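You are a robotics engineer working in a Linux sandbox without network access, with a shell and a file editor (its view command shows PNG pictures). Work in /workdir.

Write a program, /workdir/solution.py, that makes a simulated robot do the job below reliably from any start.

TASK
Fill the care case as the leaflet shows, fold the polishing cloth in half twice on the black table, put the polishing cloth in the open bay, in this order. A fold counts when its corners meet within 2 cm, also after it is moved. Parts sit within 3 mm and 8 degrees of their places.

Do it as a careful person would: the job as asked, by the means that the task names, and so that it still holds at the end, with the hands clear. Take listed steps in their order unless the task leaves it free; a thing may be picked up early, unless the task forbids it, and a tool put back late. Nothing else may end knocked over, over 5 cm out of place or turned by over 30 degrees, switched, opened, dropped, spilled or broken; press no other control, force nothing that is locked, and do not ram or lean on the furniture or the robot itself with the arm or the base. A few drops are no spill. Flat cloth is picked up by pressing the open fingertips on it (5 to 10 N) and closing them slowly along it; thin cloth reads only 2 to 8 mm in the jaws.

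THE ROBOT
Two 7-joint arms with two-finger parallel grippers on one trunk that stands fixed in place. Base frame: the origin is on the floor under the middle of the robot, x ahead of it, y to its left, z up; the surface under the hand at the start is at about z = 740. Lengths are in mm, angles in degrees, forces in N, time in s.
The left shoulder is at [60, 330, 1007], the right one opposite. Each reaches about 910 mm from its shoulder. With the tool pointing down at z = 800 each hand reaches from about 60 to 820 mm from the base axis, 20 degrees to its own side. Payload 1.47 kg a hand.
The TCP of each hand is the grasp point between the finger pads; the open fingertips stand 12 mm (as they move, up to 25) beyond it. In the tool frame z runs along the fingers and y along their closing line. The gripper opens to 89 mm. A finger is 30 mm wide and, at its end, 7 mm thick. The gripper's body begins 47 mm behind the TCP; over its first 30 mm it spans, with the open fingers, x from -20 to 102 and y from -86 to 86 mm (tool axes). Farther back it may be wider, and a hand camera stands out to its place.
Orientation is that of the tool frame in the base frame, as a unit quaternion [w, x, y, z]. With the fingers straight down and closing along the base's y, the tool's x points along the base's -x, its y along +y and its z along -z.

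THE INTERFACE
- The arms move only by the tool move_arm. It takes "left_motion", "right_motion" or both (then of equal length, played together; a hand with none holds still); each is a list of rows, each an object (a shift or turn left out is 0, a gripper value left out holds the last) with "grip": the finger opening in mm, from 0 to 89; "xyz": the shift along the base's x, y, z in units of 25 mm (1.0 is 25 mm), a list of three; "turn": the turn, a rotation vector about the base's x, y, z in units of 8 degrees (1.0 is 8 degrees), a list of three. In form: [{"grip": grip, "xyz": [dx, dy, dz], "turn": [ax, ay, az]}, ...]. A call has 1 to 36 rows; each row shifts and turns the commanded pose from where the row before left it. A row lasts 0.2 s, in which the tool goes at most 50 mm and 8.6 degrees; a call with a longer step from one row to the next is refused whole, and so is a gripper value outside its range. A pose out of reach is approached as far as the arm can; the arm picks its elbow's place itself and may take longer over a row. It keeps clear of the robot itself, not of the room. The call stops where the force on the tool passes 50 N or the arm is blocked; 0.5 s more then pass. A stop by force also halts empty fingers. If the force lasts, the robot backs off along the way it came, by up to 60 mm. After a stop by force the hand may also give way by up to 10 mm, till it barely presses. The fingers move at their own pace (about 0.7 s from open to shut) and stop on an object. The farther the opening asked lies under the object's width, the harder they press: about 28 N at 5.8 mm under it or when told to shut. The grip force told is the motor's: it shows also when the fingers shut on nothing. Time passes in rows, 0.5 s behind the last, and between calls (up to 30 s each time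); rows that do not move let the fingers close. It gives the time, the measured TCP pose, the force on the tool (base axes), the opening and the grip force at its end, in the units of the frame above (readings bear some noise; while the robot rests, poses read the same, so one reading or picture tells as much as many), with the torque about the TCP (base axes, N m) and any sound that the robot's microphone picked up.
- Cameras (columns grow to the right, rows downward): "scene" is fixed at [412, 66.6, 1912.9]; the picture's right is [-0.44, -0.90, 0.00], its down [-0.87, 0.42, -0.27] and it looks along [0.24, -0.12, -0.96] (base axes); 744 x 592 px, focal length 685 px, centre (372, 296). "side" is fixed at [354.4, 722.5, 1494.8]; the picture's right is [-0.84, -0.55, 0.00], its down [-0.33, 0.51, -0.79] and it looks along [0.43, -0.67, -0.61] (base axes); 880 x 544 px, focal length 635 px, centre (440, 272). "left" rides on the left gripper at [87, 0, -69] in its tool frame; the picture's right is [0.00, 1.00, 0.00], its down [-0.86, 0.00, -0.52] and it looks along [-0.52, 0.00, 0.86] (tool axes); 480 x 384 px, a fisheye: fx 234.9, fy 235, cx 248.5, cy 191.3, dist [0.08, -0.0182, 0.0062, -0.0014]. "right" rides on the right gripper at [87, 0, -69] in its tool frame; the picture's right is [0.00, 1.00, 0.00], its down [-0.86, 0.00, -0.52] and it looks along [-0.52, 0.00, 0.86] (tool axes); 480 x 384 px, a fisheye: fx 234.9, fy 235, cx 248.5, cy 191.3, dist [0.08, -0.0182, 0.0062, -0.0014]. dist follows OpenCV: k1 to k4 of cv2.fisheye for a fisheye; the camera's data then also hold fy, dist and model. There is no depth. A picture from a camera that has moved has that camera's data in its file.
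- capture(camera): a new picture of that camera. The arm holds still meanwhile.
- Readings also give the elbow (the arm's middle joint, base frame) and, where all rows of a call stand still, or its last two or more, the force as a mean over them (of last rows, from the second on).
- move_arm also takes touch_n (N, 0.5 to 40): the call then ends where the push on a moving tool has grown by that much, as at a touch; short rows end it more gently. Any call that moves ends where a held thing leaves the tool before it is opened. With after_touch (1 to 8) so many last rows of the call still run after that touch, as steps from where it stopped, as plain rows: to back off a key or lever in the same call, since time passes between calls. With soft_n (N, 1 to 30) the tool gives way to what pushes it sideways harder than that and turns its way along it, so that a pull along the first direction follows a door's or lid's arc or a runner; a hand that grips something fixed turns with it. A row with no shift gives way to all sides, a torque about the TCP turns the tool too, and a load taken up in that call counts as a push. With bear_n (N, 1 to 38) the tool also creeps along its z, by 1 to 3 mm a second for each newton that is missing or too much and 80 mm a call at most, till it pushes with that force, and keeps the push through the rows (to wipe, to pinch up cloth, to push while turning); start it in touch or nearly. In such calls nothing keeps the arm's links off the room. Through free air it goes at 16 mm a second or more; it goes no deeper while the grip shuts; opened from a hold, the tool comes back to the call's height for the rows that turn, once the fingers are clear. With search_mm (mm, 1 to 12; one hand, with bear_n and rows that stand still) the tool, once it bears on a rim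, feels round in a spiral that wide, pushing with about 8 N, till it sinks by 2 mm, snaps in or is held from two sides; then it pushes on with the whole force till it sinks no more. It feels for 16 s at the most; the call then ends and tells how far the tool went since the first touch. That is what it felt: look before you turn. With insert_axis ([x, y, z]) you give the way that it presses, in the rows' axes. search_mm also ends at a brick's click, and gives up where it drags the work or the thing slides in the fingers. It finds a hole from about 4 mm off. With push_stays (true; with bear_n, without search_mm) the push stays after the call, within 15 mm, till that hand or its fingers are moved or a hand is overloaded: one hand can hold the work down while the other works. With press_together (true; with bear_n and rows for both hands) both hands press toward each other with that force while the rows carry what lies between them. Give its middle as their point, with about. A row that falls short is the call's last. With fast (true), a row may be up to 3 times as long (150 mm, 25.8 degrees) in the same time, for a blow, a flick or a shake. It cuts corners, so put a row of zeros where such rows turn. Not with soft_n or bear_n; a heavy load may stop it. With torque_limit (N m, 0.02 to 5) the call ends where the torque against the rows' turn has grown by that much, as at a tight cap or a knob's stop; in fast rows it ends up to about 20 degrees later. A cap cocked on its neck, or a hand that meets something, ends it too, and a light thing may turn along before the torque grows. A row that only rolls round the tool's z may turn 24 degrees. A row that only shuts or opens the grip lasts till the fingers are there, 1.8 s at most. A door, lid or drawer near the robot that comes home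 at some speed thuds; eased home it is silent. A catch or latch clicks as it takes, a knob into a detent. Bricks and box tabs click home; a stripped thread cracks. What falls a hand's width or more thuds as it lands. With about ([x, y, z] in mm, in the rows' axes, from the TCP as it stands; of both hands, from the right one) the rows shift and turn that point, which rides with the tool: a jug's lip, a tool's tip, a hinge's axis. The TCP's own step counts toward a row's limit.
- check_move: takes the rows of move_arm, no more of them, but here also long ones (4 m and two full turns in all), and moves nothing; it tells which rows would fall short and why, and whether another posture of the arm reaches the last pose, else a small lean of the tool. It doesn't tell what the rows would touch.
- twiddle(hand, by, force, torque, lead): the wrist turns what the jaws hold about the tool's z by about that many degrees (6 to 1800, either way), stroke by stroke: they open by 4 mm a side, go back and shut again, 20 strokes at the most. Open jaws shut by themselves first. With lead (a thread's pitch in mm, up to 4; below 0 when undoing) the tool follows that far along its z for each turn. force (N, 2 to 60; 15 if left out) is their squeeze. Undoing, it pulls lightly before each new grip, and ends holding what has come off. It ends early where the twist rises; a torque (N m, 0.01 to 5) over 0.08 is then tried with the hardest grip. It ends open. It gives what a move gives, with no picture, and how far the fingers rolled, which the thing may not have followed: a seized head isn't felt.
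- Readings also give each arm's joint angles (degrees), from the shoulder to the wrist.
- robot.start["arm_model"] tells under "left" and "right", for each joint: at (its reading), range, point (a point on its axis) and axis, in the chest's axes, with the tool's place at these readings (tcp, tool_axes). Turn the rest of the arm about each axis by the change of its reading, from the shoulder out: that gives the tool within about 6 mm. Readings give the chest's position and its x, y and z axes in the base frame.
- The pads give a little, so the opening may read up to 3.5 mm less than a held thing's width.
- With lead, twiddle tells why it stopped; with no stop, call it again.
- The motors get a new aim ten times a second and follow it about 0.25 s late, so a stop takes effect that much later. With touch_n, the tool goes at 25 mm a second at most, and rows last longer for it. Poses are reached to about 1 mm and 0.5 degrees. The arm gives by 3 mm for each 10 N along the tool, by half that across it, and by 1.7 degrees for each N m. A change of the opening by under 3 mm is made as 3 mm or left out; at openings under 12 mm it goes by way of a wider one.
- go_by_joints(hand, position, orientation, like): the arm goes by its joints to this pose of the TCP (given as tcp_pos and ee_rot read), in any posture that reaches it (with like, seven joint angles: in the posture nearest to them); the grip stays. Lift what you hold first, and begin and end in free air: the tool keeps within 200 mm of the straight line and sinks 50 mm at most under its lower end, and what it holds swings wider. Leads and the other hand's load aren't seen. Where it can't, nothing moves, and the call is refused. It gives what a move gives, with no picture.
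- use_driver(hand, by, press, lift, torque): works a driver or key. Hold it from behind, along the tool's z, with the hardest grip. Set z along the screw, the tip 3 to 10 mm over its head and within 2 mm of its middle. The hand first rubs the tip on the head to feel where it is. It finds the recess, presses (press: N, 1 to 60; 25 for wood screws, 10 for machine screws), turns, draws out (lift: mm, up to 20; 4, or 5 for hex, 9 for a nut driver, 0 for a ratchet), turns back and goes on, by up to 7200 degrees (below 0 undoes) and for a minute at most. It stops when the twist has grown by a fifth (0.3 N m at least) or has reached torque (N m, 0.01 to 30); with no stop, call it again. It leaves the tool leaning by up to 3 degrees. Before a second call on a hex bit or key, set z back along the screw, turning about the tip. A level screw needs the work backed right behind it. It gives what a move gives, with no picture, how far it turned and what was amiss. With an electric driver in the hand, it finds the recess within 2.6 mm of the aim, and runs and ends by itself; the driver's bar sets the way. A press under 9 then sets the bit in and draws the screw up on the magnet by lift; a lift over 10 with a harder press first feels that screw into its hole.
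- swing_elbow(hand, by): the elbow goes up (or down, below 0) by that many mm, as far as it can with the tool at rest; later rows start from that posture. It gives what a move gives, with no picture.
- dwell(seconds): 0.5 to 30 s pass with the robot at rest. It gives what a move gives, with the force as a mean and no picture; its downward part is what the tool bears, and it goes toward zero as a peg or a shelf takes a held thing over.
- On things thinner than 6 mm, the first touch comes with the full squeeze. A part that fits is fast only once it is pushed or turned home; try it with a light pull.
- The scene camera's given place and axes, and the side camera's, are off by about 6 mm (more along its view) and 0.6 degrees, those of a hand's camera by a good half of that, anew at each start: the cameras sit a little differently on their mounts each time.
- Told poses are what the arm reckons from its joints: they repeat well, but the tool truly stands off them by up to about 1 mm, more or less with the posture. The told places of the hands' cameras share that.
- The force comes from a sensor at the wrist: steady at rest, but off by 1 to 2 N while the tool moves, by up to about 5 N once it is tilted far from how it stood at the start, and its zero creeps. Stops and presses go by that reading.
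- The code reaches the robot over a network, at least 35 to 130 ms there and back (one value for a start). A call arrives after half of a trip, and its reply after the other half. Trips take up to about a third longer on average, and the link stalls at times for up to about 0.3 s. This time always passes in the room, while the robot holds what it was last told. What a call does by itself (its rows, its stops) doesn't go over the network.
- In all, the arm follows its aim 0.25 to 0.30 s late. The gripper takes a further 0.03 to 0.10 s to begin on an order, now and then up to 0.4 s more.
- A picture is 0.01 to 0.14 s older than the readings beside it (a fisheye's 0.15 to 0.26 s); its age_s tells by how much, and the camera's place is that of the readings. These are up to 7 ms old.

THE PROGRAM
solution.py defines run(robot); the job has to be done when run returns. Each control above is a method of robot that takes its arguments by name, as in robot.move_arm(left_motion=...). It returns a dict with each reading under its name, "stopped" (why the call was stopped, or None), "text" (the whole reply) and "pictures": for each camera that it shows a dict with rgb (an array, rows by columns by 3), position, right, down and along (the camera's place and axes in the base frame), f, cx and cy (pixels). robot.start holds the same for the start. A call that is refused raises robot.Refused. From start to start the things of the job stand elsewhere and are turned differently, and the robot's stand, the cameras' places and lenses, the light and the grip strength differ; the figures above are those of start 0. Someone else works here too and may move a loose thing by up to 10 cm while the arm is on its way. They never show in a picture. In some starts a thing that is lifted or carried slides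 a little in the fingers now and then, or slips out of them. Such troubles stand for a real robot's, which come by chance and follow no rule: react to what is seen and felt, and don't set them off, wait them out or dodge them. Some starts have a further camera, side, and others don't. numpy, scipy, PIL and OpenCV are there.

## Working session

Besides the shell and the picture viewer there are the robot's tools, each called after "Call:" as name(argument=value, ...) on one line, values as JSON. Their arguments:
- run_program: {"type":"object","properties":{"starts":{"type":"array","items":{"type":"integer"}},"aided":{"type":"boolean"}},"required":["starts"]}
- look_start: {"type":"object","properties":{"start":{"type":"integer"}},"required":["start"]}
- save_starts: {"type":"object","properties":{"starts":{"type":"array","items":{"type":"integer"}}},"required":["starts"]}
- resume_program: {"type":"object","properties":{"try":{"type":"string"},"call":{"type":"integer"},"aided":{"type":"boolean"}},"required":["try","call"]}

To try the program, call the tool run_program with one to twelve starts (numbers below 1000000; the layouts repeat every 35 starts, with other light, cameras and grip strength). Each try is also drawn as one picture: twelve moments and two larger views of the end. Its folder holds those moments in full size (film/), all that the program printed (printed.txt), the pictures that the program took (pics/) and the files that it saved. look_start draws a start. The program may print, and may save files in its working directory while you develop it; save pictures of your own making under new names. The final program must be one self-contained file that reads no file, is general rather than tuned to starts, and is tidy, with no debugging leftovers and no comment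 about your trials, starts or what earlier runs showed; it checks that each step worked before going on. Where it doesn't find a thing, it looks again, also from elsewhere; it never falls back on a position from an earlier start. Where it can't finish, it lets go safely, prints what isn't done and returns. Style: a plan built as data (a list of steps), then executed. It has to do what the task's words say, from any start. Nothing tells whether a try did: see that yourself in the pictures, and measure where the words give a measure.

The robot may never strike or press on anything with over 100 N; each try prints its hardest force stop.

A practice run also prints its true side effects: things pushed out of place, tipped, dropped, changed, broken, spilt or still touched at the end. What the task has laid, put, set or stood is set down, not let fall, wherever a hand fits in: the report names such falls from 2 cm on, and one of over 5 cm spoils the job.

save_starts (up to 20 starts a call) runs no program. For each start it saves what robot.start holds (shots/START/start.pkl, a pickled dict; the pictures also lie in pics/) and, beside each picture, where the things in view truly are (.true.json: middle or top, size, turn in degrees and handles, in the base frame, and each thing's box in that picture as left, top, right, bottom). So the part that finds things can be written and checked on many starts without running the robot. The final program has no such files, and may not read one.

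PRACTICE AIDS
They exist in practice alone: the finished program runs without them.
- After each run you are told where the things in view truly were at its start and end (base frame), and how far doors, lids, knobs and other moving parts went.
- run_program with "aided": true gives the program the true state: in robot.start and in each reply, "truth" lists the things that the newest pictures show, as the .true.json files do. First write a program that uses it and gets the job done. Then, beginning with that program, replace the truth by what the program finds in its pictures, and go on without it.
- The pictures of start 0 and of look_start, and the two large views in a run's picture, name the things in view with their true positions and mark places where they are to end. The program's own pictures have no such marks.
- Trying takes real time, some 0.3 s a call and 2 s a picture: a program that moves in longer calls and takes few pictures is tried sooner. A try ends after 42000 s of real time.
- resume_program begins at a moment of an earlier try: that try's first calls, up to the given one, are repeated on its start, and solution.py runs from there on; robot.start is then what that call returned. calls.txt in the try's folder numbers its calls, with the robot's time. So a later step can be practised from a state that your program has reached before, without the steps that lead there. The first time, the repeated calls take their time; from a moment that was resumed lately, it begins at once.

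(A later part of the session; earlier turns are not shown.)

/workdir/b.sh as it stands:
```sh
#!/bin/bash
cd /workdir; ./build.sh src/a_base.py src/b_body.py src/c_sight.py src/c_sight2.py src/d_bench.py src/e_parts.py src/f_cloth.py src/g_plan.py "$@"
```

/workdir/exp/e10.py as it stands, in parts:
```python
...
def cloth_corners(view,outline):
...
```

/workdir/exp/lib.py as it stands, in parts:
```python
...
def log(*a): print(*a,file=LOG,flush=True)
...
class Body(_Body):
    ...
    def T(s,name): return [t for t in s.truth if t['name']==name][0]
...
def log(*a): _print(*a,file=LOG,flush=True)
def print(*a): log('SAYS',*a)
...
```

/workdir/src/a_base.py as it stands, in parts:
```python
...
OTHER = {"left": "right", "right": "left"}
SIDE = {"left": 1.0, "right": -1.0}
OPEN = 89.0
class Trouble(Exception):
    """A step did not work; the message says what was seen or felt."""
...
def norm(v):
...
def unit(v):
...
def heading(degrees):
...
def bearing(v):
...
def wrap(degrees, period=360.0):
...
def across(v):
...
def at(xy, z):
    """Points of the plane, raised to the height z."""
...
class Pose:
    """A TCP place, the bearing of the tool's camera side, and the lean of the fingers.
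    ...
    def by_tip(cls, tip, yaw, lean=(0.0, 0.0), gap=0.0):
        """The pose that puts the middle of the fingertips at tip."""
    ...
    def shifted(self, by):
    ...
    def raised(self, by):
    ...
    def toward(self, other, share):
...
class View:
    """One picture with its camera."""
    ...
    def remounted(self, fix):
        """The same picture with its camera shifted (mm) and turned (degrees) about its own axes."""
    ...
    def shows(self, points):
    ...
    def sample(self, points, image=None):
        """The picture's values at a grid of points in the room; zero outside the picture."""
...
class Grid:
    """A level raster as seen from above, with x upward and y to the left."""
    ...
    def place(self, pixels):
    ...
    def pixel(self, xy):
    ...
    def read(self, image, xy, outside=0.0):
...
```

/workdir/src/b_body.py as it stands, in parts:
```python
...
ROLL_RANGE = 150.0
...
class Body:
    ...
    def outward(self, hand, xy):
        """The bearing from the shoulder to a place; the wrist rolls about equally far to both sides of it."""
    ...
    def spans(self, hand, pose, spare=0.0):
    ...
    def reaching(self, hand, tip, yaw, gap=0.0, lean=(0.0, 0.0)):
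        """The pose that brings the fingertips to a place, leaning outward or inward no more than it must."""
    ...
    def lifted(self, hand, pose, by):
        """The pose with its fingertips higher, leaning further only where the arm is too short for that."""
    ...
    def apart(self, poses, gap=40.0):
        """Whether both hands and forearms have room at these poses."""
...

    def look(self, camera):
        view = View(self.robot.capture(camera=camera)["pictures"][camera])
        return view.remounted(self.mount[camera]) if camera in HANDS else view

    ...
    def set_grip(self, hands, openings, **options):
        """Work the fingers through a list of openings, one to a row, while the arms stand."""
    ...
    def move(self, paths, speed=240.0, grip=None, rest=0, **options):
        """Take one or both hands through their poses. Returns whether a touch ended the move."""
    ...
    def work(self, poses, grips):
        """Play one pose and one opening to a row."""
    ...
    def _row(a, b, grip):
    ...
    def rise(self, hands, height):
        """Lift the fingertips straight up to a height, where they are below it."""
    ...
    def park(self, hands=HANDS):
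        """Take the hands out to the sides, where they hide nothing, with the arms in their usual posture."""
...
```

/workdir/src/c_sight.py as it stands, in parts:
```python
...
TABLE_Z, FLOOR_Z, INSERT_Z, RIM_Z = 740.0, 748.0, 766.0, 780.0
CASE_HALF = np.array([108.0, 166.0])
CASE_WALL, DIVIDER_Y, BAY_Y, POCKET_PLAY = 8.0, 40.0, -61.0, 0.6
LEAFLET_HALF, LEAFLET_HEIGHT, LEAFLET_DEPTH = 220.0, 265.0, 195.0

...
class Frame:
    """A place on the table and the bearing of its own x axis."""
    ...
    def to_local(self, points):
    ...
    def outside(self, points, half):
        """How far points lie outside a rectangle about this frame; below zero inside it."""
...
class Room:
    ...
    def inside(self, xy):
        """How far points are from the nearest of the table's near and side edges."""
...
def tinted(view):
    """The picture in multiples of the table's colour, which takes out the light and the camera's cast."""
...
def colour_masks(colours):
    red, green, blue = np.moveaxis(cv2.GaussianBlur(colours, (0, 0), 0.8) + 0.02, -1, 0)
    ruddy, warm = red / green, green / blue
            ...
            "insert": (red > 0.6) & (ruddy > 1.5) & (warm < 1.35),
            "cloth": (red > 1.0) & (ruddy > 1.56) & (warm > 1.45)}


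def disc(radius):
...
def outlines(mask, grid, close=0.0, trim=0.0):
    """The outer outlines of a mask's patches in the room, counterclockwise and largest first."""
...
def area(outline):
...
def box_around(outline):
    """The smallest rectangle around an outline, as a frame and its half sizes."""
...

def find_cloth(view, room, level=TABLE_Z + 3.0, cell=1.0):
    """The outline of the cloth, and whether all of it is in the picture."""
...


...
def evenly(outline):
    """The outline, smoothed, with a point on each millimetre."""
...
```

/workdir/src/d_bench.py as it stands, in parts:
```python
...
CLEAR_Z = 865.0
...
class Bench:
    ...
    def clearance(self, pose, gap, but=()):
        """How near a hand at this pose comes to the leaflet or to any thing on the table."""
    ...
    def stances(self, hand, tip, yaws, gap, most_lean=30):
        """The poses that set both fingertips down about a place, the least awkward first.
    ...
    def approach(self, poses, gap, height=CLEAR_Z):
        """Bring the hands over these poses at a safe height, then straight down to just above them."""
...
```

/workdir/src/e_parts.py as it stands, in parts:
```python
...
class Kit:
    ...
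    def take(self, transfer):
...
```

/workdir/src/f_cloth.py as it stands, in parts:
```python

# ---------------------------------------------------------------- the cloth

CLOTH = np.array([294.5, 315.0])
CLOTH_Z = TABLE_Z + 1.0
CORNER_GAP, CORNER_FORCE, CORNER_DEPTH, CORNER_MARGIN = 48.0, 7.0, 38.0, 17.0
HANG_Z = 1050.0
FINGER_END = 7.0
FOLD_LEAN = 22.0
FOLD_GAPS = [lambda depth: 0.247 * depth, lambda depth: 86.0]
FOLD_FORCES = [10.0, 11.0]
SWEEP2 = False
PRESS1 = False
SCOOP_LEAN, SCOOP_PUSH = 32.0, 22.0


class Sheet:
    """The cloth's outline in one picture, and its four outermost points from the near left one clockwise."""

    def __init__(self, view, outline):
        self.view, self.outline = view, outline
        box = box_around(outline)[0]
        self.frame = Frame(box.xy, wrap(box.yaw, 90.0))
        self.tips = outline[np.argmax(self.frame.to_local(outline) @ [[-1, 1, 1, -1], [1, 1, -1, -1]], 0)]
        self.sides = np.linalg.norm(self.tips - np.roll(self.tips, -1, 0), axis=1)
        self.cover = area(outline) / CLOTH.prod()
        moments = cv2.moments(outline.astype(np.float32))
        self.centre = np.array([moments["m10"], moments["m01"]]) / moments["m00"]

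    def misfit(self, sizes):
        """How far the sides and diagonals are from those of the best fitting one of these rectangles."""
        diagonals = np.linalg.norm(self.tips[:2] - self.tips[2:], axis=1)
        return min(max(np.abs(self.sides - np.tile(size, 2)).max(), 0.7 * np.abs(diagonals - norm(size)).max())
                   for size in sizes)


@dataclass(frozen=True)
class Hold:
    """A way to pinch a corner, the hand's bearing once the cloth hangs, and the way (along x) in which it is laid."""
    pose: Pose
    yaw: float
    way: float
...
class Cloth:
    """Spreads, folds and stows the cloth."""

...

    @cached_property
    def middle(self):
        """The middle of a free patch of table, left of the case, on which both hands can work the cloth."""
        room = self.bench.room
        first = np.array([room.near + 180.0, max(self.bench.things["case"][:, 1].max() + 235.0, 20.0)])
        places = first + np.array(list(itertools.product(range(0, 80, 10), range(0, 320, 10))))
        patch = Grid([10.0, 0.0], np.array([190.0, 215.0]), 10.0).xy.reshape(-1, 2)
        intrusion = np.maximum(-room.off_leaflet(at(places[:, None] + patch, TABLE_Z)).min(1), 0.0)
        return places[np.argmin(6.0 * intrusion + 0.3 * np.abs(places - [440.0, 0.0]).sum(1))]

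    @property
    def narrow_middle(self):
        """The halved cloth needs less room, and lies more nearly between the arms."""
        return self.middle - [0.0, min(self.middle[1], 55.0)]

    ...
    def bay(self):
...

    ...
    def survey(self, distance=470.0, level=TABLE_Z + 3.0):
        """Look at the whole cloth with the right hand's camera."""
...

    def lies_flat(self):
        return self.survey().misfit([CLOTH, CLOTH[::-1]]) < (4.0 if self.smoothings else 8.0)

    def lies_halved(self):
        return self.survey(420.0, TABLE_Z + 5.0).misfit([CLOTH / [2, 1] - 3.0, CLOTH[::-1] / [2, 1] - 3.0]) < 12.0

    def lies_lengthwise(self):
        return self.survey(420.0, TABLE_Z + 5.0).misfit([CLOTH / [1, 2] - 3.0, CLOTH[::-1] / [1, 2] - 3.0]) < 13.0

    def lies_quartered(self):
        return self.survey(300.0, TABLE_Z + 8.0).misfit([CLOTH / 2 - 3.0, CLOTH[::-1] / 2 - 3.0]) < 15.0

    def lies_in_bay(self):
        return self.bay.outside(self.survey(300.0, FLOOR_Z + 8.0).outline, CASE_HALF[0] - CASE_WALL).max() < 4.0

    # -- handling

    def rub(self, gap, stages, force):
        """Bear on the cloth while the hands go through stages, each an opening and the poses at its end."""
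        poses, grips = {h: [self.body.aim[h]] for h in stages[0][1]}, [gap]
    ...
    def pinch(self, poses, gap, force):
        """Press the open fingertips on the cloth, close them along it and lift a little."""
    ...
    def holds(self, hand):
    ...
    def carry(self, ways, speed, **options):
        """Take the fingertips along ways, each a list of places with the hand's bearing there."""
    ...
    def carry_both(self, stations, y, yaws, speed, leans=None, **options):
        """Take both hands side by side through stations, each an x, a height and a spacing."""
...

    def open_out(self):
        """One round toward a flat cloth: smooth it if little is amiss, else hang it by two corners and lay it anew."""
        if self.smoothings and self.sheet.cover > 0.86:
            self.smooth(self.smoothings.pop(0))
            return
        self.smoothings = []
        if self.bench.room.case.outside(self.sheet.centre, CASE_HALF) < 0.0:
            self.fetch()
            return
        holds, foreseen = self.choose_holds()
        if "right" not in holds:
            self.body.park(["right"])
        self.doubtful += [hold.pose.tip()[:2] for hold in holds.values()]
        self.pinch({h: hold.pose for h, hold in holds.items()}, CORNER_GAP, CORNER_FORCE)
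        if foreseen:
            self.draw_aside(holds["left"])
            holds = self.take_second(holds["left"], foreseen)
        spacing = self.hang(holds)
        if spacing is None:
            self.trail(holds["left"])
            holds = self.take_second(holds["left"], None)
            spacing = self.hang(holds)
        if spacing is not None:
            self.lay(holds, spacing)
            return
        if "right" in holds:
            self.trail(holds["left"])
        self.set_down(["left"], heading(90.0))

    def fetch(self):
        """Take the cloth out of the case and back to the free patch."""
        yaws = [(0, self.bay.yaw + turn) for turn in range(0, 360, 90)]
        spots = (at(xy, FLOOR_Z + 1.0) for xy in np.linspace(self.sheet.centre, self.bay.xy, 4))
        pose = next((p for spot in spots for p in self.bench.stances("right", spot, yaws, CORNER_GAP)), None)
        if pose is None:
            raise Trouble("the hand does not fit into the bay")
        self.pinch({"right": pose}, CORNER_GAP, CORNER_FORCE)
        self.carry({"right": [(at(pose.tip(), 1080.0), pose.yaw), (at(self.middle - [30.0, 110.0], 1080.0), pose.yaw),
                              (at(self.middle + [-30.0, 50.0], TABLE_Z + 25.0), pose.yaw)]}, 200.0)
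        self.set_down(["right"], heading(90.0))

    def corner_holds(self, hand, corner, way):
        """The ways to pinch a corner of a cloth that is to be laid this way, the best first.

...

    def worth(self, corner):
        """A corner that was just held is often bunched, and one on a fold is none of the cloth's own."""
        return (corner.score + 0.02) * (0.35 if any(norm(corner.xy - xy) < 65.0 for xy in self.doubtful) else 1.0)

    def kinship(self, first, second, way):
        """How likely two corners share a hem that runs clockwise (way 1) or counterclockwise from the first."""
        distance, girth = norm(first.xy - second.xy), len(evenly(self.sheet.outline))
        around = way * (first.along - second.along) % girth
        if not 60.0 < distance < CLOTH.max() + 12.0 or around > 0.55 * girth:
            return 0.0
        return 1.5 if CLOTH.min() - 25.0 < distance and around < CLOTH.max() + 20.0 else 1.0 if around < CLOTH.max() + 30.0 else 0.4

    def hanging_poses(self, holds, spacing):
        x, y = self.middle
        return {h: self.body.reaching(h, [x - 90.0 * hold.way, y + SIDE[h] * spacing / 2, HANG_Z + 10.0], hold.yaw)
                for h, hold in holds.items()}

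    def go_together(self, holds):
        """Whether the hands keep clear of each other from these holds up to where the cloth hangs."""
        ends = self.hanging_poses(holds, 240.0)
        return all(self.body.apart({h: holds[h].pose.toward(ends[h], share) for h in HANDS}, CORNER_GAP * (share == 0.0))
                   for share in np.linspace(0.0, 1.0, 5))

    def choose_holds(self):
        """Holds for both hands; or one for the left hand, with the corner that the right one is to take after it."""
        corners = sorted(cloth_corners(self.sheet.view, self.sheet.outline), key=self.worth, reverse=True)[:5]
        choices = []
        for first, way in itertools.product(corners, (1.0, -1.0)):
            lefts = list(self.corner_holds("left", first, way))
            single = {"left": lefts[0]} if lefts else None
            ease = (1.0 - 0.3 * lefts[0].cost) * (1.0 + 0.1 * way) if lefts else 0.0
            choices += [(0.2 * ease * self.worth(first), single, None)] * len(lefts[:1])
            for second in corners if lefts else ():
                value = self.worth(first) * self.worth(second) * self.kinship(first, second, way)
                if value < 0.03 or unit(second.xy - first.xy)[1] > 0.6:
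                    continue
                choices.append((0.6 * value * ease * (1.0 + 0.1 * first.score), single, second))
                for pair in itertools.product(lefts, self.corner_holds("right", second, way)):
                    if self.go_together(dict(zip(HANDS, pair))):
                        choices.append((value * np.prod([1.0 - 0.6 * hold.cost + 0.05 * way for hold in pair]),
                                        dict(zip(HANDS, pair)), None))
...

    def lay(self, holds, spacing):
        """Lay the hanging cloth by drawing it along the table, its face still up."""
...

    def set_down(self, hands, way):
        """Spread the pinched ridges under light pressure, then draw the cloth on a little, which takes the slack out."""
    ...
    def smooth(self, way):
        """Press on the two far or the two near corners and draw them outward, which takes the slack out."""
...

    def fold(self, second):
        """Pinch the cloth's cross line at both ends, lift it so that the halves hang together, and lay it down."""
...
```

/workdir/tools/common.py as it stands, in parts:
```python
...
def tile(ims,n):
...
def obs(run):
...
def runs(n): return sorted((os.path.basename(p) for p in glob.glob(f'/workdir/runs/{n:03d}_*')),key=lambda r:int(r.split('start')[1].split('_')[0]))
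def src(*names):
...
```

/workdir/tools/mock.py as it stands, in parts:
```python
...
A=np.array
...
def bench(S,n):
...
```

```bash
cd /workdir; grep -E "scoop|work" runs/020_start7/log.txt | tail -8 | cut -c1-260; cd tools; python - <<'E'
from mock import *
S=src()
for n in range(35):
    M,W=bench(S,n); C=S.Cloth(W); r=W.things['case']; near=W.room.near
    sel=r[(r[:,0]<near+300)]
    print(n,int(near),'yaw',round(M.T['black table'].get('yaw',0),1),'casemaxy',int(r[:,1].max()),int(sel[:,1].max()) if len(sel) else None,'mid',C.middle.round().astype(int),end=' | ' if n%2==0 else '\n')
E
```

```text
  [397.6 r2167] work r [400.7,2.5,777.8] y90 l35 F[0.2,-0.9,-0.5] g56.7 J[65,17,-17,136,-80,22,35]  [[521, 76, 747], [519, 71, 745], [537, 62, 741], [512, 71, 744]] 0.26
  [400.2 r2197] work r [378.7,3.8,771.4] y90 l35 F[2.0,-1.0,4.8] g3.1 J[67,16,-16,138,-83,23,40]  [[508, 75, 747], [508, 70, 745], [530, 62, 741], [504, 72, 745]] 0.25
  [402.0 r2221] scoop r [376.5,2.7,793.8] y90 l35 F[0.4,-0.9,-0.7] g3.1 J[67,12,-15,140,-77,25,33]  [[500, 75, 747], [499, 70, 745], [522, 62, 741], [496, 72, 745]] 0.24
0 445 yaw -90.0 casemaxy -201 -201 mid [625  33] | 1 395 yaw -90.0 casemaxy -141 -172 mid [575  94]
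2 445 yaw -90.0 casemaxy -206 -239 mid [625  28] | 3 295 yaw -90.0 casemaxy -14 -14 mid [475 221]
4 295 yaw -90.0 casemaxy -226 -226 mid [475  20] | 5 295 yaw -90.0 casemaxy -115 -130 mid [475 119]
6 345 yaw -90.0 casemaxy -250 -250 mid [525  20] | 7 395 yaw -90.0 casemaxy -198 -209 mid [575  37]
8 395 yaw -90.0 casemaxy -80 -90 mid [575 154] | 9 445 yaw -90.0 casemaxy -58 -59 mid [625 177]
10 445 yaw -90.0 casemaxy -55 -55 mid [625 180] | 11 295 yaw -90.0 casemaxy -298 -298 mid [475  20]
12 345 yaw -90.0 casemaxy -263 -263 mid [525  20] | 13 345 yaw -90.0 casemaxy -168 -168 mid [525  66]
14 345 yaw -90.0 casemaxy -216 -230 mid [525  20] | 15 445 yaw -90.0 casemaxy -199 -207 mid [625  36]
16 345 yaw -90.0 casemaxy -187 -187 mid [525  48] | 17 395 yaw -90.0 casemaxy -61 -61 mid [575 174]
18 345 yaw -90.0 casemaxy -72 -110 mid [525 163] | 19 395 yaw -90.0 casemaxy -284 -284 mid [575  20]
20 295 yaw -90.0 casemaxy -160 -177 mid [475  75] | 21 345 yaw -90.0 casemaxy -360 -360 mid [525  20]
22 295 yaw -90.0 casemaxy -175 -194 mid [475  59] | 23 395 yaw -90.0 casemaxy -99 -99 mid [575 135]
24 295 yaw -90.0 casemaxy -152 -155 mid [475  83] | 25 395 yaw -90.0 casemaxy -80 -80 mid [575 155]
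26 395 yaw -90.0 casemaxy -214 -214 mid [575  21] | 27 395 yaw -90.0 casemaxy -93 -93 mid [575 142]
28 345 yaw -90.0 casemaxy -126 -142 mid [525 108] | 29 195 yaw -90.0 casemaxy -242 -242 mid [435  20]
30 345 yaw -90.0 casemaxy -214 -214 mid [525  21] | 31 395 yaw -90.0 casemaxy -196 -196 mid [575  39]
32 395 yaw -90.0 casemaxy -208 -208 mid [575  26] | 33 345 yaw -90.0 casemaxy -169 -173 mid [525  66]
34 445 yaw -90.0 casemaxy -175 -175 mid [625  59] | 
```

```bash
cd /workdir/tools; cat > kin.py <<'E'
from mock import *
import itertools
S=src(); rows=[]; cal=[]; seen=set(); keep=[]
for n in (15,16,17,20):
  for r in runs(n):
    s=int(r.split('start')[1].split('_')[0]); W=None
    for o in obs(r):
        c=o['T'].get('polishing cloth')
        if o['cam']!='right' or o['tag']!='survey' or not c or not .15<c['lies_open']<.95: continue
        T=A(c['own_corners'])[:,:2]; key=tuple((T/6).round().ravel())
        if key in seen or np.linalg.norm(T[0]-T[1])<35 or np.linalg.norm(T[0]-T[3])<35: continue
        seen.add(key)
        if W is None: M,W=bench(S,s%35)
        v=S.View(o['pic']).remounted(o['mount']); ol,_=S.find_cloth(v,W.room)
        if ol is None: continue
        keep.append((r,o['k']))
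        cs=S.cloth_corners(v,ol); g=len(S.evenly(ol)); idx=[np.linalg.norm(T-k.xy,axis=1) for k in cs]
        cal+=[(k.score,d.min()) for k,d in zip(cs,idx)]
        for (a,da),(b,db) in itertools.combinations(zip(cs,idx),2):
            if max(da.min(),db.min())<22 and da.argmin()!=db.argmin():
                ar=(a.along-b.along)%g; rows.append((int(np.linalg.norm(a.xy-b.xy)),min(ar,g-ar),int((da.argmin()-db.argmin())%2),round(a.score*b.score,2)))
pickle.dump(keep,open('/workdir/view/keep.pkl','wb')); print(len(keep))
print('ADJ',sorted(r[:2] for r in rows if r[2] and r[3]>.03)); print('DIAG',sorted(r[:2] for r in rows if not r[2] and r[3]>.03))
cal=A(cal)
for a,b in itertools.pairwise([0,.02,.06,.12,.2,.3,.45,.6,1.01]):
    m=(cal[:,0]>=a)&(cal[:,0]<b); print(a,b,m.sum(),[(cal[m,1]<d).mean().round(2) for d in (10,25,50)])
E
python kin.py 2>&1 | sed 's/np.int64//g; s/np.float64//g; s/, /,/g'
```

```text
86
ADJ [(106,(130)),(110,(117)),(119,(138)),(125,(145)),(145,(158)),(149,(176)),(161,(172)),(162,(183)),(169,(188)),(182,(231)),(198,(254)),(199,(284)),(200,(259)),(200,(286)),(201,(271)),(210,(284)),(214,(287)),(218,(230)),(218,(245)),(218,(265)),(243,(261)),(253,(254)),(257,(260)),(259,(263)),(259,(296)),(260,(289)),(264,(264)),(265,(265)),(266,(266)),(268,(268)),(272,(273)),(274,(273)),(274,(317)),(275,(280)),(276,(281)),(277,(283)),(279,(279)),(279,(281)),(280,(282)),(281,(292)),(282,(305)),(283,(287)),(284,(287)),(284,(355)),(286,(291)),(287,(288)),(288,(291)),(289,(289)),(289,(291)),(290,(290)),(290,(291)),(291,(291)),(291,(292)),(291,(293)),(291,(294)),(293,(295)),(293,(297)),(293,(297)),(293,(303)),(294,(295)),(296,(297)),(296,(371)),(299,(299)),(299,(299)),(300,(301)),(300,(305)),(300,(309)),(303,(307)),(303,(309)),(304,(308)),(304,(308)),(306,(307)),(307,(308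)),(307,(308)),(308,(311)),(309,(308)),(309,(309)),(309,(310)),(309,(310)),(309,(311)),(310,(311)),(310,(316)),(311,(311)),(311,(311)),(311,(314)),(312,(312)),(313,(312)),(315,(314)),(316,(315))]
DIAG [(55,(66)),(69,(110)),(186,(200)),(193,(217)),(221,(322)),(232,(271)),(261,(296)),(265,(325)),(275,(303)),(388,(445)),(394,(453)),(398,(502)),(399,(425)),(400,(465)),(400,(578)),(402,(566)),(402,(568)),(403,(576)),(404,(555)),(405,(593)),(406,(532)),(409,(576)),(410,(577)),(411,(583)),(413,(581)),(414,(455)),(414,(462)),(415,(590)),(417,(567)),(417,(588)),(418,(573)),(418,(589)),(420,(454)),(420,(567)),(420,(574)),(421,(582)),(421,(585)),(421,(589)),(422,(499)),(423,(576)),(423,(593)),(425,(577)),(428,(598)),(430,(590))]
0 0.02 125 [(0.27),(0.4),(0.71)]
0.02 0.06 66 [(0.35),(0.44),(0.76)]
0.06 0.12 40 [(0.48),(0.62),(0.82)]
0.12 0.2 39 [(0.33),(0.44),(0.67)]
0.2 0.3 29 [(0.31),(0.55),(0.66)]
0.3 0.45 34 [(0.53),(0.65),(0.76)]
0.45 0.6 25 [(0.6),(0.68),(0.8)]
0.6 1.01 86 [(0.87),(0.92),(0.95)]
```

```bash
cd /workdir; cp src/f_cloth.py exp/old_cloth2.py; python - <<'E'
p='src/c_sight.py'; s=open(p).read()
i=s.index('def find_cloth(')
s=s[:i]+'''def find_near_edge(view, room, y):
    """Where the table's near edge stands against the bright floor about this y; the old value if it does not show."""
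    grid = Grid([room.near, y], np.array([16.0, 240.0]), 0.5)
    places = at(grid.xy[:, ::8], TABLE_Z)
    colours = view.sample(places, tinted(view))
    inner, outer = colours[:8, :, 1].mean(0), colours[-8:, :, 1].mean(0)
    plain = view.shows(places).all(0) & colour_masks(colours)["table"][:12].all(0) & (outer > 1.8 * inner)
    if plain.sum() < 15:
        return room.near
    dark = np.clip((outer - colours[..., 1]) / np.maximum(outer - inner, 0.1), 0.0, 1.0)
    return float(grid.corner[0] - grid.cell * (np.median(dark[:, plain].sum(0)) - 0.5))


def find_cloth(view, room, level=TABLE_Z + 3.0, cell=1.0):
    """The outline of the cloth, and whether all of it is in the picture."""
    grid = room.grid(cell)
    colours = view.sample(at(grid.xy, level), tinted(view))
    redness = colours[..., 0] - colours[..., 2]
    masks = colour_masks(colours)
    over_floor = room.inside(grid.xy) < 4.0
    patches = outlines(np.where(over_floor, masks["surely cloth"], masks["cloth"]), grid, close=3.0, trim=2.0)
    if not patches or area(patches[0]) < 4000.0:
        return None, False
    surely = np.zeros(grid.shape, np.uint8)
    cv2.fillPoly(surely, [np.round(grid.pixel(patches[0])).astype(np.int32)], 1)
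    reach = disc(3.0 / cell + 1)
    fringe = (cv2.dilate(surely, reach) > 0) & (redness > np.maximum(0.5 * cv2.dilate(redness, reach), 0.4))
    outline = outlines(np.where(over_floor, surely, fringe | (cv2.erode(surely, reach) > 0)), grid, close=2.0)[0]
    return outline, bool(view.shows(at(outline, level)).all())


@dataclass(frozen=True)
class Corner:
    """A point of the cloth's outline, the way it points, and how much it looks like one of the cloth's own corners."""
    xy: np.ndarray
    out: np.ndarray
    score: float
    along: int


def evenly(outline):
    """The outline, smoothed, with a point on each millimetre."""
    ring = ndimage.gaussian_filter1d(outline, 1.5, axis=0, mode="wrap")
    ring = np.vstack([ring, ring[:1]])
    gone = np.concatenate([[0.0], np.cumsum(np.linalg.norm(np.diff(ring, axis=0), axis=1))])
    return np.stack([np.interp(np.arange(gone[-1]), gone, ring[:, k]) for k in (0, 1)], -1)


def fitted_line(points):
    middle = points.mean(0)
    way = np.linalg.svd(points - middle, full_matrices=False)[2][0]
    return middle, way * np.sign(way @ (points[-1] - points[0]))


class Sheet:
    """The cloth's outline in one picture, and its four outermost points from the near left one clockwise."""

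    def __init__(self, view, outline):
        self.view, self.outline, self.ring = view, outline, evenly(outline)
        box = box_around(outline)[0]
        self.frame = Frame(box.xy, wrap(box.yaw, 90.0))
        self.tips = outline[np.argmax(self.frame.to_local(outline) @ [[-1, 1, 1, -1], [1, 1, -1, -1]], 0)]
        self.sides = np.linalg.norm(self.tips - np.roll(self.tips, -1, 0), axis=1)
        self.cover = area(outline) / CLOTH.prod()
        moments = cv2.moments(outline.astype(np.float32))
        self.centre = np.array([moments["m10"], moments["m01"]]) / moments["m00"]

    def misfit(self, sizes):
        """How far the sides and diagonals are from those of the best fitting one of these rectangles."""
        diagonals = np.linalg.norm(self.tips[:2] - self.tips[2:], axis=1)
        return min(max(np.abs(self.sides - np.tile(size, 2)).max(), 0.7 * np.abs(diagonals - norm(size)).max())
                   for size in sizes)

    def edge(self, k):
        """The line along the middle part of the side that begins at tip k."""
        first, last = self.tips[k], self.tips[(k + 1) % 4]
        share = (self.ring - first) @ (last - first) / norm(last - first) ** 2
        close = np.abs((self.ring - first) @ across(unit(last - first))) < 30.0
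        return fitted_line(self.ring[close & (share > 0.1) & (share < 0.9)])

    @cached_property
    def vertices(self):
        """Where the lines along the four sides meet, which is more exact than the tips of a rectangle."""
        lines = [self.edge(k) for k in range(4)]
        return np.array([crossing(lines[k - 1], lines[k]) for k in range(4)])

    @cached_property
    def shade(self):
        return np.log(cv2.GaussianBlur(tinted(self.view)[..., :2].sum(-1), (0, 0), 0.7) + 0.1)

    @cached_property
    def bends(self):
        back, on = self.ring - np.roll(self.ring, 14, 0), np.roll(self.ring, -14, 0) - self.ring
        return np.degrees(np.arctan2(back[:, 0] * on[:, 1] - back[:, 1] * on[:, 0], (back * on).sum(1)))

    def evenness(self, tip, ways):
        """One where the wedge between two ways from a point is evenly lit, as a single flat layer is."""
        steps = np.stack(np.meshgrid(*[np.arange(5.0, 50.0, 2.0)] * 2), -1)
        shades = self.view.sample(at(tip + steps @ ways, TABLE_Z + 3.0), self.shade)[steps.sum(-1) < 62.0]
        return np.exp(-max(np.subtract(*np.percentile(shades, [97, 3])) - 0.1, 0.0) / 0.35)

    def corners(self):
        """The outline's points; an own corner is square and sharp, has straight edges and lies in one even layer."""
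        ring, corners = self.ring, []
        for i in np.flatnonzero((self.bends == ndimage.maximum_filter1d(self.bends, 25, mode="wrap")) & (self.bends > 30.0)):
            sides = [np.take(ring, i + way * np.arange(5, 90), 0, mode="wrap") for way in (-1, 1)]
            lines = [fitted_line(side[:26]) for side in sides]
            ways = np.array([way for _, way in lines])
            angle = np.degrees(np.arccos(np.clip(ways[0] @ ways[1], -1.0, 1.0)))
            if not 20.0 < angle < 150.0 or not self.view.shows(at(ring[i], TABLE_Z)):
                continue
            strays = [np.abs((side - p) @ across(way)) > 2.0 + 0.08 * np.arange(len(side)) for side, (p, way) in zip(sides, lines)]
            runs = np.minimum([5.0 + np.argmax(np.append(stray, True)) for stray in strays], 80.0)
            tip = crossing(*lines)
            blunt = norm(tip - ring[i])
            score = (max(np.exp(-((angle - 90.0) / 25.0) ** 2), 0.35 * (angle < 90.0)) * np.prod(runs / 80.0) ** 0.6
                     * np.exp(-max(blunt - 3.5, 0.0) / 4.0) * self.evenness(tip, ways))
            corners.append(Corner(ring[i] + unit(tip - ring[i]) * min(blunt, 2.0), -unit(ways.sum(0)), score, i))
        return corners

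    def hem_points(self, corner, way):
        """Places on the hem that runs counterclockwise (way 1) or clockwise from a corner, as if it ended there."""
        index = (corner.along + way * np.arange(int(CLOTH.min()))) % len(self.ring)
        run = np.argmax(np.append(np.abs(self.bends[index[24:]]) > 22.0, True)) + 30
        for length in range(min(run, len(index) - 1), 150, -25):
            tip, back = self.ring[index[length]], unit(self.ring[index[length - 40]] - self.ring[index[length - 5]])
            ways = np.array([back, -way * across(back)])
            yield Corner(tip, -unit(ways.sum(0)), self.evenness(tip, ways) * (length / 300.0) ** 1.5, index[length])
'''
s=s.replace('''class Sheet:''','''def crossing(*lines):
    return np.linalg.solve([across(way) for _, way in lines], [point @ across(way) for point, way in lines])


class Sheet:''',1)
s=s.replace('''            "cloth": (red > 1.0) & (ruddy > 1.56) & (warm > 1.45)}''','''            "cloth": (red > 1.0) & (ruddy > 1.56) & (warm > 1.45),
            "surely cloth": (red > 1.0) & (ruddy > 1.6) & (warm > 1.7)}''')
s=s.replace("LEAFLET_HALF, LEAFLET_HEIGHT","CLOTH = np.array([294.5, 315.0])\nLEAFLET_HALF, LEAFLET_HEIGHT",1)
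open(p,'w').write(s)

old=open('exp/old_cloth2.py').read()
def part(a,b): return old[old.index(a):old.index(b)]
new='''

# ---------------------------------------------------------------- the cloth

CLOTH_Z = TABLE_Z + 1.0
CORNER_GAP, CORNER_FORCE, CORNER_DEPTH, CORNER_MARGIN = 44.0, 7.0, 38.0, 17.0
RIDGE_GAP, RIDGE_FORCE, RIDGE_LEAN = 44.0, 10.0, 22.0
HANG_Z = 1050.0
FINGER_END = 7.0
OVERHANG, CLAMP_LEAN, CLAMP_SPACING = 22.0, 32.0, 118.0
FLAP_FALL, LAY_HEIGHT, ARC_POWER, LAY_LEAN = 6.0, 14.0, 1.35, 20
STOW_TURN, STOW_AT, STOW_DROP = 90.0, 45.0, False


@dataclass(frozen=True)
class Hold:
    """A way to pinch a corner, the hand's bearing once the cloth hangs, and the way (along x) in which it is laid."""
    pose: Pose
    yaw: float
    way: float
    cost: float


@dataclass(frozen=True)
class Grasp:
    """Holds for both hands. Where they are in each other's way, one pinches first and then leans aside."""
    holds: dict
    spacing: float
    aside: dict


def jaw_pose(lower_tip, yaw, lean, gap):
    """The pose of a hand that leans away from the robot and has its lower fingertip at a place."""
    closing = np.array([np.cos(np.radians(lean)), 0.0, np.sin(np.radians(lean))])
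    return Pose.by_tip(lower_tip + closing * gap / 2, yaw, [lean, 0.0], gap).raised(FINGER_END * closing[2])


class Cloth:
    """Spreads, folds and stows the cloth."""

    def __init__(self, bench):
        self.bench, self.body = bench, bench.body
        self.sheet = None
        self.expected = None
        self.doubtful = []
        self.smoothings = []
        self.owed_turn = 0.0

'''+part("    @cached_property\n    def middle","    @property\n    def narrow_middle")+'''    @cached_property
    def lane(self):
        """The y of the strip of table on which the halved cloth is worked: as nearly between the arms as the case allows."""
        near = self.bench.room.near
        first = max(self.bench.things["case"][:, 1].max() + 92.0, 0.0)
        for y in np.arange(first, first + 120.0, 5.0):
            poses = [Pose.by_tip([near + x, y - CLAMP_SPACING / 2, TABLE_Z + z], -90.0, [lean, 0.0])
                     for x, z, lean in ((0.0, 0.0, 30.0), (60.0, 50.0, 15.0), (170.0, 14.0, -20.0), (230.0, 14.0, -20.0), (290.0, 14.0, -20.0))]
            if min(self.bench.clearance(pose, 30.0) for pose in poses) > 8.0:
                break
        return y

'''+part("    @property\n    def bay","    def lies_flat")+'''    def lies_flat(self):
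        return self.survey().misfit([CLOTH, CLOTH[::-1]]) < (5.0 if self.smoothings else 11.0)

    def lies_halved(self):
        return self.survey(420.0, TABLE_Z + 4.0).misfit([CLOTH / [2, 1] - 3.0, CLOTH[::-1] / [2, 1] - 3.0]) < 12.0

    def lies_quartered(self):
        return self.survey(300.0, TABLE_Z + 7.0).misfit([CLOTH / 2 - 3.0, CLOTH[::-1] / 2 - 3.0]) < 15.0

    def overhangs(self, layers):
        """Whether the cloth lies in the lane, with its near end standing evenly over the table's edge."""
        if self.owed_turn:
            return False
        room, sheet = self.bench.room, self.survey(540.0 - 60.0 * layers, TABLE_Z + 1.5 * layers)
        room.near = find_near_edge(sheet.view, room, self.lane)
        ends = sheet.vertices[[0, 3]]
        return np.abs(room.near - ends[:, 0] - OVERHANG).max() < 4.5 and abs(ends[:, 1].mean() - self.lane) < 12.0

'''+part("    def lies_in_bay","    def open_out")+'''    def open_out(self):
        """One round toward a flat cloth: smooth it if little is amiss, else hang it by two places and lay it anew."""
        if self.smoothings and self.sheet.cover > 0.86:
            self.smooth(self.smoothings.pop(0))
            return
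        self.smoothings = []
        grasp = None if self.bench.room.case.outside(self.sheet.centre, CASE_HALF) < 0.0 else self.choose_grasp()
        if grasp is None:
            self.fetch()
            return
        poses = {h: hold.pose for h, hold in grasp.holds.items()}
        self.doubtful += [pose.tip()[:2] for pose in poses.values()]
        for hand, aside in grasp.aside.items():
            self.body.park([OTHER[hand]])
            self.pinch({hand: poses.pop(hand)}, CORNER_GAP, CORNER_FORCE)
            self.body.move({hand: aside})
        self.pinch(poses, CORNER_GAP, CORNER_FORCE)
        self.lay(grasp.holds, self.hang(grasp))

    def fetch(self):
        """Pinch the cloth with one hand, wherever it lies, and lay it on the free patch."""
        room, sheet = self.bench.room, self.sheet
        in_case = room.case.outside(sheet.centre, CASE_HALF) < 0.0
        spots = at(np.linspace(sheet.centre, self.bay.xy, 4), FLOOR_Z + 1.0) if in_case else at(
            sheet.ring[::40] + [45.0 * unit(sheet.centre - xy) for xy in sheet.ring[::40]], CLOTH_Z)
        hand = "right" if in_case or sheet.centre[1] < 150.0 else "left"
        yaws = [(0, self.bay.yaw + turn) for turn in range(0, 360, 90)]
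        pose = next((p for spot in spots if room.inside(spot) > 35.0
                     for p in self.bench.stances(hand, spot, yaws, CORNER_GAP)), None)
        if pose is None:
            raise Trouble("the cloth is out of reach")
        self.body.park([OTHER[hand]])
        self.pinch({hand: pose}, CORNER_GAP, CORNER_FORCE)
        way = heading(-SIDE[hand] * 90.0)
        stations = [(pose.tip(), 1080.0), (self.middle - 110.0 * way - [30.0, 0.0], 1080.0),
                    (self.middle + 70.0 * way - [30.0, 0.0], TABLE_Z + 25.0)]
        self.carry({hand: [(at(xy, z), pose.yaw) for xy, z in stations]}, 200.0)
        self.set_down([hand], way)

'''+part("    def corner_holds","    def worth")+'''    def worth(self, corner):
        """A corner that was just held is often bunched, and one on a fold is none of the cloth's own."""
        return (corner.score + 0.1) * (0.35 if any(norm(corner.xy - xy) < 65.0 for xy in self.doubtful) else 1.0)

    def kinship(self, first, second, way):
        """How likely two corners share a hem that runs clockwise (way 1) or counterclockwise from the first."""
        distance, girth = norm(first.xy - second.xy), len(self.sheet.ring)
        around = way * (first.along - second.along) % girth
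        if distance < 100.0 or around > 0.55 * girth:
            return 0.0
        if distance > CLOTH.max() + 12.0 or around > CLOTH.max() + 30.0:
            return 0.15
        return 1.5 if CLOTH.min() - 25.0 < distance else 1.0

    def pairs(self):
        """Places for the left and the right hand, each pair with the way to lay the cloth and with its promise."""
        corners = sorted(self.sheet.corners(), key=self.worth, reverse=True)[:6]
        for (first, second), way in itertools.product(itertools.permutations(corners, 2), (1, -1)):
            yield self.worth(first) * self.worth(second) * self.kinship(first, second, way), first, second, way
        for corner, way in itertools.product(corners, (1, -1)):
            for point in self.sheet.hem_points(corner, way) if corner.score > 0.3 else ():
                value = 0.8 * self.worth(corner) * self.worth(point)
                yield value, point, corner, way
                yield value, corner, point, -way

    def hanging_poses(self, holds, spacing):
        x, y = self.middle
        return {h: self.body.reaching(h, [x - 90.0 * hold.way, y + SIDE[h] * spacing / 2, HANG_Z + 10.0], hold.yaw)
                for h, hold in holds.items()}

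    def arranged(self, holds):
        """The least awkward grasp with these holds in which the hands keep clear of each other, and its cost."""
        body = self.body
        poses = {h: hold.pose for h, hold in holds.items()}
        spacing = float(np.clip(norm(poses["left"].tip() - poses["right"].tip()), 125.0, 240.0))
        ends = self.hanging_poses(holds, spacing)
        asides = [(0.0, {})] + sorted(
            ((0.1 + shift / 250.0, {h: Pose.by_tip(poses[h].tip() + [0.0, SIDE[h] * shift, 35.0], poses[h].yaw, [0.0, -SIDE[h] * 34.0])})
             for h in HANDS for shift in (0.0, 30.0, 60.0)), key=lambda aside: aside[0])
        for cost, aside in asides:
            starts = {**poses, **aside}
            if (all(body.spans(h, pose) and self.bench.clearance(pose, 5.0) > 5.0 for h, pose in aside.items())
                    and all(body.apart({h: starts[h].toward(ends[h], share) for h in HANDS}, CORNER_GAP * (share == 0.0))
                            for share in np.linspace(0.0, 1.0, 5))):
                return cost, Grasp(holds, spacing, aside)
        return 1.0, None

    def choose_grasp(self):
        best, chosen = 0.0, None
        for value, first, second, way in sorted(self.pairs(), key=lambda pair: -pair[0]):
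            if value <= best or unit(second.xy - first.xy)[1] > 0.6:
                continue
            for pair in itertools.product(self.corner_holds("left", first, way), self.corner_holds("right", second, way)):
                promise = value * np.prod([0.95 - 0.5 * hold.cost + 0.05 * way for hold in pair])
                cost, grasp = self.arranged(dict(zip(HANDS, pair))) if promise > best else (1.0, None)
                if promise * (1.0 - cost) > best:
                    best, chosen = promise * (1.0 - cost), grasp
        return chosen

    def hang(self, grasp):
        """Hang the cloth taut between the hands and return their spacing."""
        body = self.body
        poses = self.hanging_poses(grasp.holds, grasp.spacing)
        body.move({h: [body.lifted(h, body.aim[h], 70.0), poses[h]] for h in HANDS})
        body.move(self.hanging_poses(grasp.holds, CLOTH.max()), speed=25.0, touch_n=2.0)
        if not all(self.holds(h) for h in HANDS):
            raise Trouble("a corner left the fingers")
        return norm(body.aim["left"].tip() - body.aim["right"].tip()) - 4.0

'''+part("    def lay(","    def fold(")+'''    def halve(self):
        """Pinch the cloth's cross line at both ends, lift it so that the halves hang together, and lay it down."""
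        body = self.body
        tips, depth = self.sheet.tips, self.sheet.sides[[0, 2]].mean()
        depth = CLOTH[np.argmin(np.abs(CLOTH - depth - 2.0))]
        line = tips[:2].mean(0) - tips[2:].mean(0)
        spacing = norm(line) - 32.0
        options = [self.bench.stances(h, at(tips.mean(0) + SIDE[h] * unit(line) * spacing / 2, CLOTH_Z),
                                      [(0, bearing(line)), (0, bearing(-line))], RIDGE_GAP) for h in HANDS]
        pairs = sorted(itertools.product(*(itertools.islice(o, 20) for o in options)),
                       key=lambda pair: sum(norm(p.lean) ** 2 for p in pair))
        poses = next((dict(zip(HANDS, p)) for p in pairs if body.apart(dict(zip(HANDS, p)), RIDGE_GAP)), None)
        if poses is None:
            raise Trouble("the hands do not fit at the cloth's cross line")
        self.smoothings = []
        self.pinch(poses, RIDGE_GAP, RIDGE_FORCE)
        x, y = self.middle
        leg, end = depth / 2 - 15.0, x - 70.0
        yaws = {h: poses[h].yaw + 90.0 - bearing(line) for h in HANDS}
        leans = {h: poses[h].lean + [RIDGE_LEAN, 0.0] for h in HANDS}

        def follow(stations, **options):
            self.carry_both([(end + s, TABLE_Z + z, spacing) for s, z in stations], y, yaws, 120.0, leans, **options)

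        body.move({h: body.lifted(h, body.aim[h], leg + 5.0) for h in HANDS}, speed=120.0)
        follow([(215.0, leg + 25.0)], rest=2)
        follow([(200.0, leg + 2.0), (155.0, leg - 12.0), (110.0, leg - 42.0), (60.0, leg - 85.0), (15.0, 14.0), (0.0, 12.0)])
        body.set_grip(HANDS, [26.0])
        follow([(-18.0, 20.0), (-48.0, 22.0), (-55.0, 80.0)])
        self.expected, self.owed_turn = np.array([end + 45.0, y]), 90.0
        self.doubtful = [[end - 20.0, y + side * spacing / 2] for side in (1.0, -1.0)]

    def slide_to_edge(self):
        """Slide the folded cloth under the open fingertips: first turn it, wholly on the table, then push its end out."""
        near, corners = self.bench.room.near, self.sheet.vertices
        here = Frame(corners.mean(0), bearing(corners[0] - corners[3]) - 90.0)
        if self.owed_turn:
            reach = norm(corners[0] - corners[2]) / 2
            y = max(self.lane, self.bench.things["case"][:, 1].max() + reach + 8.0)
            there = Frame(np.array([near + reach + 5.0, y]), min(self.owed_turn, 90.0) + 5.0)
        else:
            there = Frame(np.array([near - OVERHANG + norm(corners[[0, 3]].mean(0) - here.xy), self.lane]), 0.0)
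        across_ = (STOW_TURN == 180.0 and self.sheet.cover < 0.35 and self.owed_turn < 100.0)
        start, end = (next(self.bench.stances("right", at(frame.xy, CLOTH_Z), [(0, frame.yaw + 90.0 * ((not self.owed_turn) != across_))], OPEN), None)
                      for frame in (here, there))
        if start is None or end is None:
            raise Trouble("the folded cloth is out of reach")
        self.bench.approach({"right": start}, OPEN)
        self.rub(OPEN, [(OPEN, {"right": end})], 4.0)
        self.body.rise(["right"], TABLE_Z + 60.0)
        self.expected, self.doubtful = there.xy, []
        if self.owed_turn > 100.0:
            self.survey(300.0, TABLE_Z + 7.0)
        self.owed_turn = max(self.owed_turn - 90.0, 0.0)

    def clamp(self, places, yaws):
        """Bring one finger of each hand up under the overhanging end and close the other one down on it.

        The hands lean as far as the arms allow so close to the trunk. Returns that lean.
        """
        body, near = self.body, self.bench.room.near

        def poses(lean, stages):
            return {h: [jaw_pose(np.array([near + x, y, TABLE_Z + z]), yaws[h], lean, gap) for x, z, gap in stages]
                    for h, y in places.items()}

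        def lifting(lean):
            depth = min(32.0, OPEN * np.sin(np.radians(lean)) - 7.0)
            back = max(OVERHANG - depth * np.tan(np.radians(lean)), 5.0)
            return ([(-OVERHANG - 9.0, 6.0, OPEN), (-OVERHANG - 9.0, -depth / 2, OPEN), (-OVERHANG - 9.0, -depth, OPEN), (-back - 8.0, -depth, OPEN)]
                    + list(np.linspace([-back, -depth, OPEN], [-5.0, 0.0, 57.0], 5)))

        body.rise(places, CLEAR_Z)
        body.move({h: Pose.by_tip([near + 30.0, y, CLEAR_Z], yaws[h], [12.0, 0.0]) for h, y in places.items()}, grip=OPEN)
        lean = next((lean for lean in np.arange(CLAMP_LEAN, 15.0, -3.0) if body.could(poses(lean, lifting(lean)[::2]))), None)
        if lean is None:
            raise Trouble("the table's edge is too close to the trunk")
        closing = [(-2.0, 0.0, gap) for gap in np.linspace(50.0, 15.0, 6)] + [(-3.0, 2.0, 7.0), (-4.0, 4.0, 0.0), (-4.0, 4.0, 0.0)]
        body.move({h: [way[0].raised(40.0), way[0]] for h, way in poses(lean, lifting(lean)).items()}, speed=160.0)
        for stages in (lifting(lean), closing):
            body.work(poses(lean, stages), [gap for _, _, gap in stages])
            self.watch()
        return lean

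    def unclamp(self, hands, way):
        """Open a little and draw the fingers out from under the cloth's end, which falls flat that way."""
        body = self.body
        body.set_grip(hands, [26.0])
        body.move({h: [body.aim[h].shifted(at(along * way, up)) for along, up in ((20.0, 10.0), (24.0, 48.0))] for h in hands}, speed=80.0)
        body.rise(hands, CLEAR_Z)

    def quarter(self):
        """Clamp the halved cloth's near end with both hands and carry it over onto the far end."""
        body, room = self.body, self.bench.room
        corners = self.sheet.vertices
        ends, lengths = corners[[0, 3]], corners[[1, 2], 0] - corners[[0, 3], 0]
        spacing = max(ends[0, 1] - ends[1, 1] - 34.0, CLAMP_SPACING)
        ys = ends[:, 1].mean() + np.array([0.5, -0.5]) * spacing
        yaws = {h: SIDE[h] * 90.0 for h in HANDS}

        def poses(stations):
            return {h: [Pose.by_tip([np.broadcast_to(x, 2)[k], y[k], TABLE_Z + z], yaws[h], [lean, 0.0]) for x, y, z, lean in stations]
                    for k, h in enumerate(HANDS)}

        lean = self.clamp(dict(zip(HANDS, ys)), yaws)
        start = room.near - 4.0 - np.clip(corners[1:3, 0].mean() - 600.0, 6.0, lengths.mean() / 2 - OVERHANG - 36.0)
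        body.move(poses([(start, ys, 8.0, min(lean, 24.0))]), speed=60.0, rest=2)
        self.watch()
        if not all(self.holds(h) for h in HANDS):
            raise Trouble("the fingers closed without the cloth")
        height = lengths.mean() / 2 - OVERHANG + 8.0
        top = start + height - 10.0
        body.move(poses([(start + 22.0, ys, 32.0, 18.0), (top, ys, height, 3.0)]), speed=100.0, rest=2)
        far = self.far_end(top + 40.0)
        self.watch()
        goal = 2.0 * far[:, 0] - start - lengths - FLAP_FALL
        aside = ys + far[:, 1].mean() - ends[:, 1].mean()
        lean = next((-lean for lean in range(LAY_LEAN, 0, -2)
                     if all(body.spans(h, way[0]) for h, way in poses([(goal + 24.0, aside, 62.0, -lean)]).items())), 0.0)
        stations = []
        for angle in np.linspace(0.0, np.pi / 2, 9)[1:]:
            on, up = np.abs([np.sin(angle), np.cos(angle)]) ** (2.0 / ARC_POWER)
            share = min(3.0 * on, 1.0)
            stations.append((top + on * (goal - top), ys + share * (aside - ys), LAY_HEIGHT + up * (height - LAY_HEIGHT), 3.0 + on * (lean - 3.0)))
        body.move(poses(stations), speed=80.0)
        self.watch()
        self.unclamp(HANDS, heading(0.0))
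        self.expected, self.owed_turn = far.mean(0) - [75.0, 0.0], STOW_TURN

    def far_end(self, beyond):
        """The left and right corner of the end that lies on the table, as seen by the right hand that holds the other end."""
        view = self.body.look("right")
        outline, _ = find_cloth(view, self.bench.room, TABLE_Z + 3.0)
        if outline is None or (outline[:, 0] > beyond).sum() < 200:
            raise Trouble("the cloth's far end is not in view")
        return Sheet(view, np.maximum(outline, [beyond, -np.inf])).vertices[1:3]

    def watch(self):
        pass

    # -- stowing it

    def bay_landing(self):
        """The hand's bearing at the table's edge, the way in which it draws the cloth into the bay, and its pose there."""
        body, options = self.body, []
        for turn, side, lean in itertools.product((0.0, 90.0, 180.0), (90.0, -90.0), range(-15, 26, 5)):
            way = heading(self.bay.yaw + turn)
            tip = at(self.bay.xy + 44.0 * way, FLOOR_Z + 13.0)
            out = body.outward("right", tip)
            yaw = out + wrap(bearing(-way) + side - out)
            pose = body.reaching("right", tip + [0.0, 0.0, 30.0], yaw, lean=-lean * way).raised(-30.0)
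            if (abs(yaw - out) < ROLL_RANGE and pose.lean @ heading(out) < 26.0 and body.spans("right", pose)
                    and min(self.bench.clearance(pose.shifted(at(s * way, z)), 26.0) for s, z in ((0.0, 0.0), (20.0, 10.0), (-110.0, 10.0))) > 3.0):
                options.append((abs(pose.lean @ way + 22.0) + abs(pose.lean @ across(way)) + abs(yaw - side) / 40.0, side, way, pose))
        if not options:
            raise Trouble("the hand does not fit into the bay")
        return min(options, key=lambda option: option[0])[1:]

    def stow(self):
        """Clamp the folded cloth by its loose corners, draw it over the case's wall into the bay and leave it there."""
        body, corners = self.body, self.sheet.vertices
        side, way, leave = self.bay_landing()
        loose = SIDE["left" if STOW_TURN == 90.0 else "right"]
        y = corners[0 if loose > 0 else 3, 1] - loose * STOW_AT
        leave = leave.shifted(at((y - corners[[0, 3], 1].mean()) * across(-way), 0.0))
        self.clamp({"right": y}, {"right": side})

        def pose(along, z):
            return body.lifted("right", leave.shifted(at(along * way, 0.0)), z - leave.tip()[2])

        high = RIM_Z + 160.0
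        body.move({"right": Pose.by_tip(body.aim["right"].tip() + [90.0, 0.0, 135.0], side, [12.0, 0.0])}, speed=120.0, rest=2)
        self.watch()
        if not self.holds("right"):
            raise Trouble("the fingers closed without the cloth")
        if STOW_DROP:
            over = [(-105.0, high), (-105.0, FLOOR_Z + 135.0), (-70.0, FLOOR_Z + 105.0), (-30.0, FLOOR_Z + 62.0), (-8.0, FLOOR_Z + 28.0)]
        else:
            over = [(-200.0, high), (-190.0, RIM_Z + 100.0), (-150.0, RIM_Z + 35.0), (-105.0, RIM_Z - 5.0), (-60.0, FLOOR_Z + 14.0)]
        body.move({"right": [body.lifted("right", body.aim["right"], high - body.aim["right"].tip()[2]), pose(*over[0])]}, speed=160.0)
        body.move({"right": [pose(*station) for station in over[1:]] + [leave]}, speed=80.0)
        if not self.holds("right"):
            raise Trouble("the cloth left the fingers")
        self.unclamp(["right"], way)
        self.expected = self.bay.xy
'''
open('src/f_cloth.py','w').write(new)
p='src/b_body.py'; s=open(p).read()
s=s.replace('''    def look(self, camera):''','''    def could(self, paths):
        """Whether the robot itself reckons that the arms get through these poses from where they stand."""
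        reply = self.robot.check_move(**{h + "_motion": [self._row(a, b, None) for a, b in zip([self.aim[h]] + p, p)]
                                         for h, p in paths.items()})
        return "fall short" not in reply["text"]

    def look(self, camera):''',1)
open(p,'w').write(s)
E
cat exp/e11.py; grep -n "cloth_corners\|find_cloth\|Sheet" src/*.py | grep -v f_cloth
```

```text
def experiment(B):
    B.verbose=False; B.park()
    for yc,half in ((0,60),(100,60),(200,60),(30,135),(150,135),(220,135)):
        try: B.move({h:Pose(np.array([430.,yc+SIDE[h]*half,830.]),SIDE[h]*90) for h in HANDS})
        except Trouble as e: log('pre',e)
        for x in (185,235,285,335):
            o=[]
            for lean in (15,25,35,45):
                P={h:Pose.by_tip([x,yc+SIDE[h]*half,745.],SIDE[h]*90,[lean,0.]) for h in HANDS}
                ps={h:[B.aim[h].toward(P[h],t) for t in np.linspace(0,1,9)] for h in HANDS}
                r=B.robot.check_move(**{h+'_motion':[B._row(a,b,None) for a,b in itertools.pairwise(ps[h])] for h in HANDS})
                log(yc,half,x,lean,r['text'].replace('\n',' | ')[:420])
src/c_sight.py:240:def find_cloth(view, room, level=TABLE_Z + 3.0, cell=1.0):
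src/c_sight.py:285:class Sheet:
src/e_parts.py:127:                self.heap = heap_points(find_cloth(view, self.bench.room, TABLE_Z + 12.0, 3.0)[0])
```

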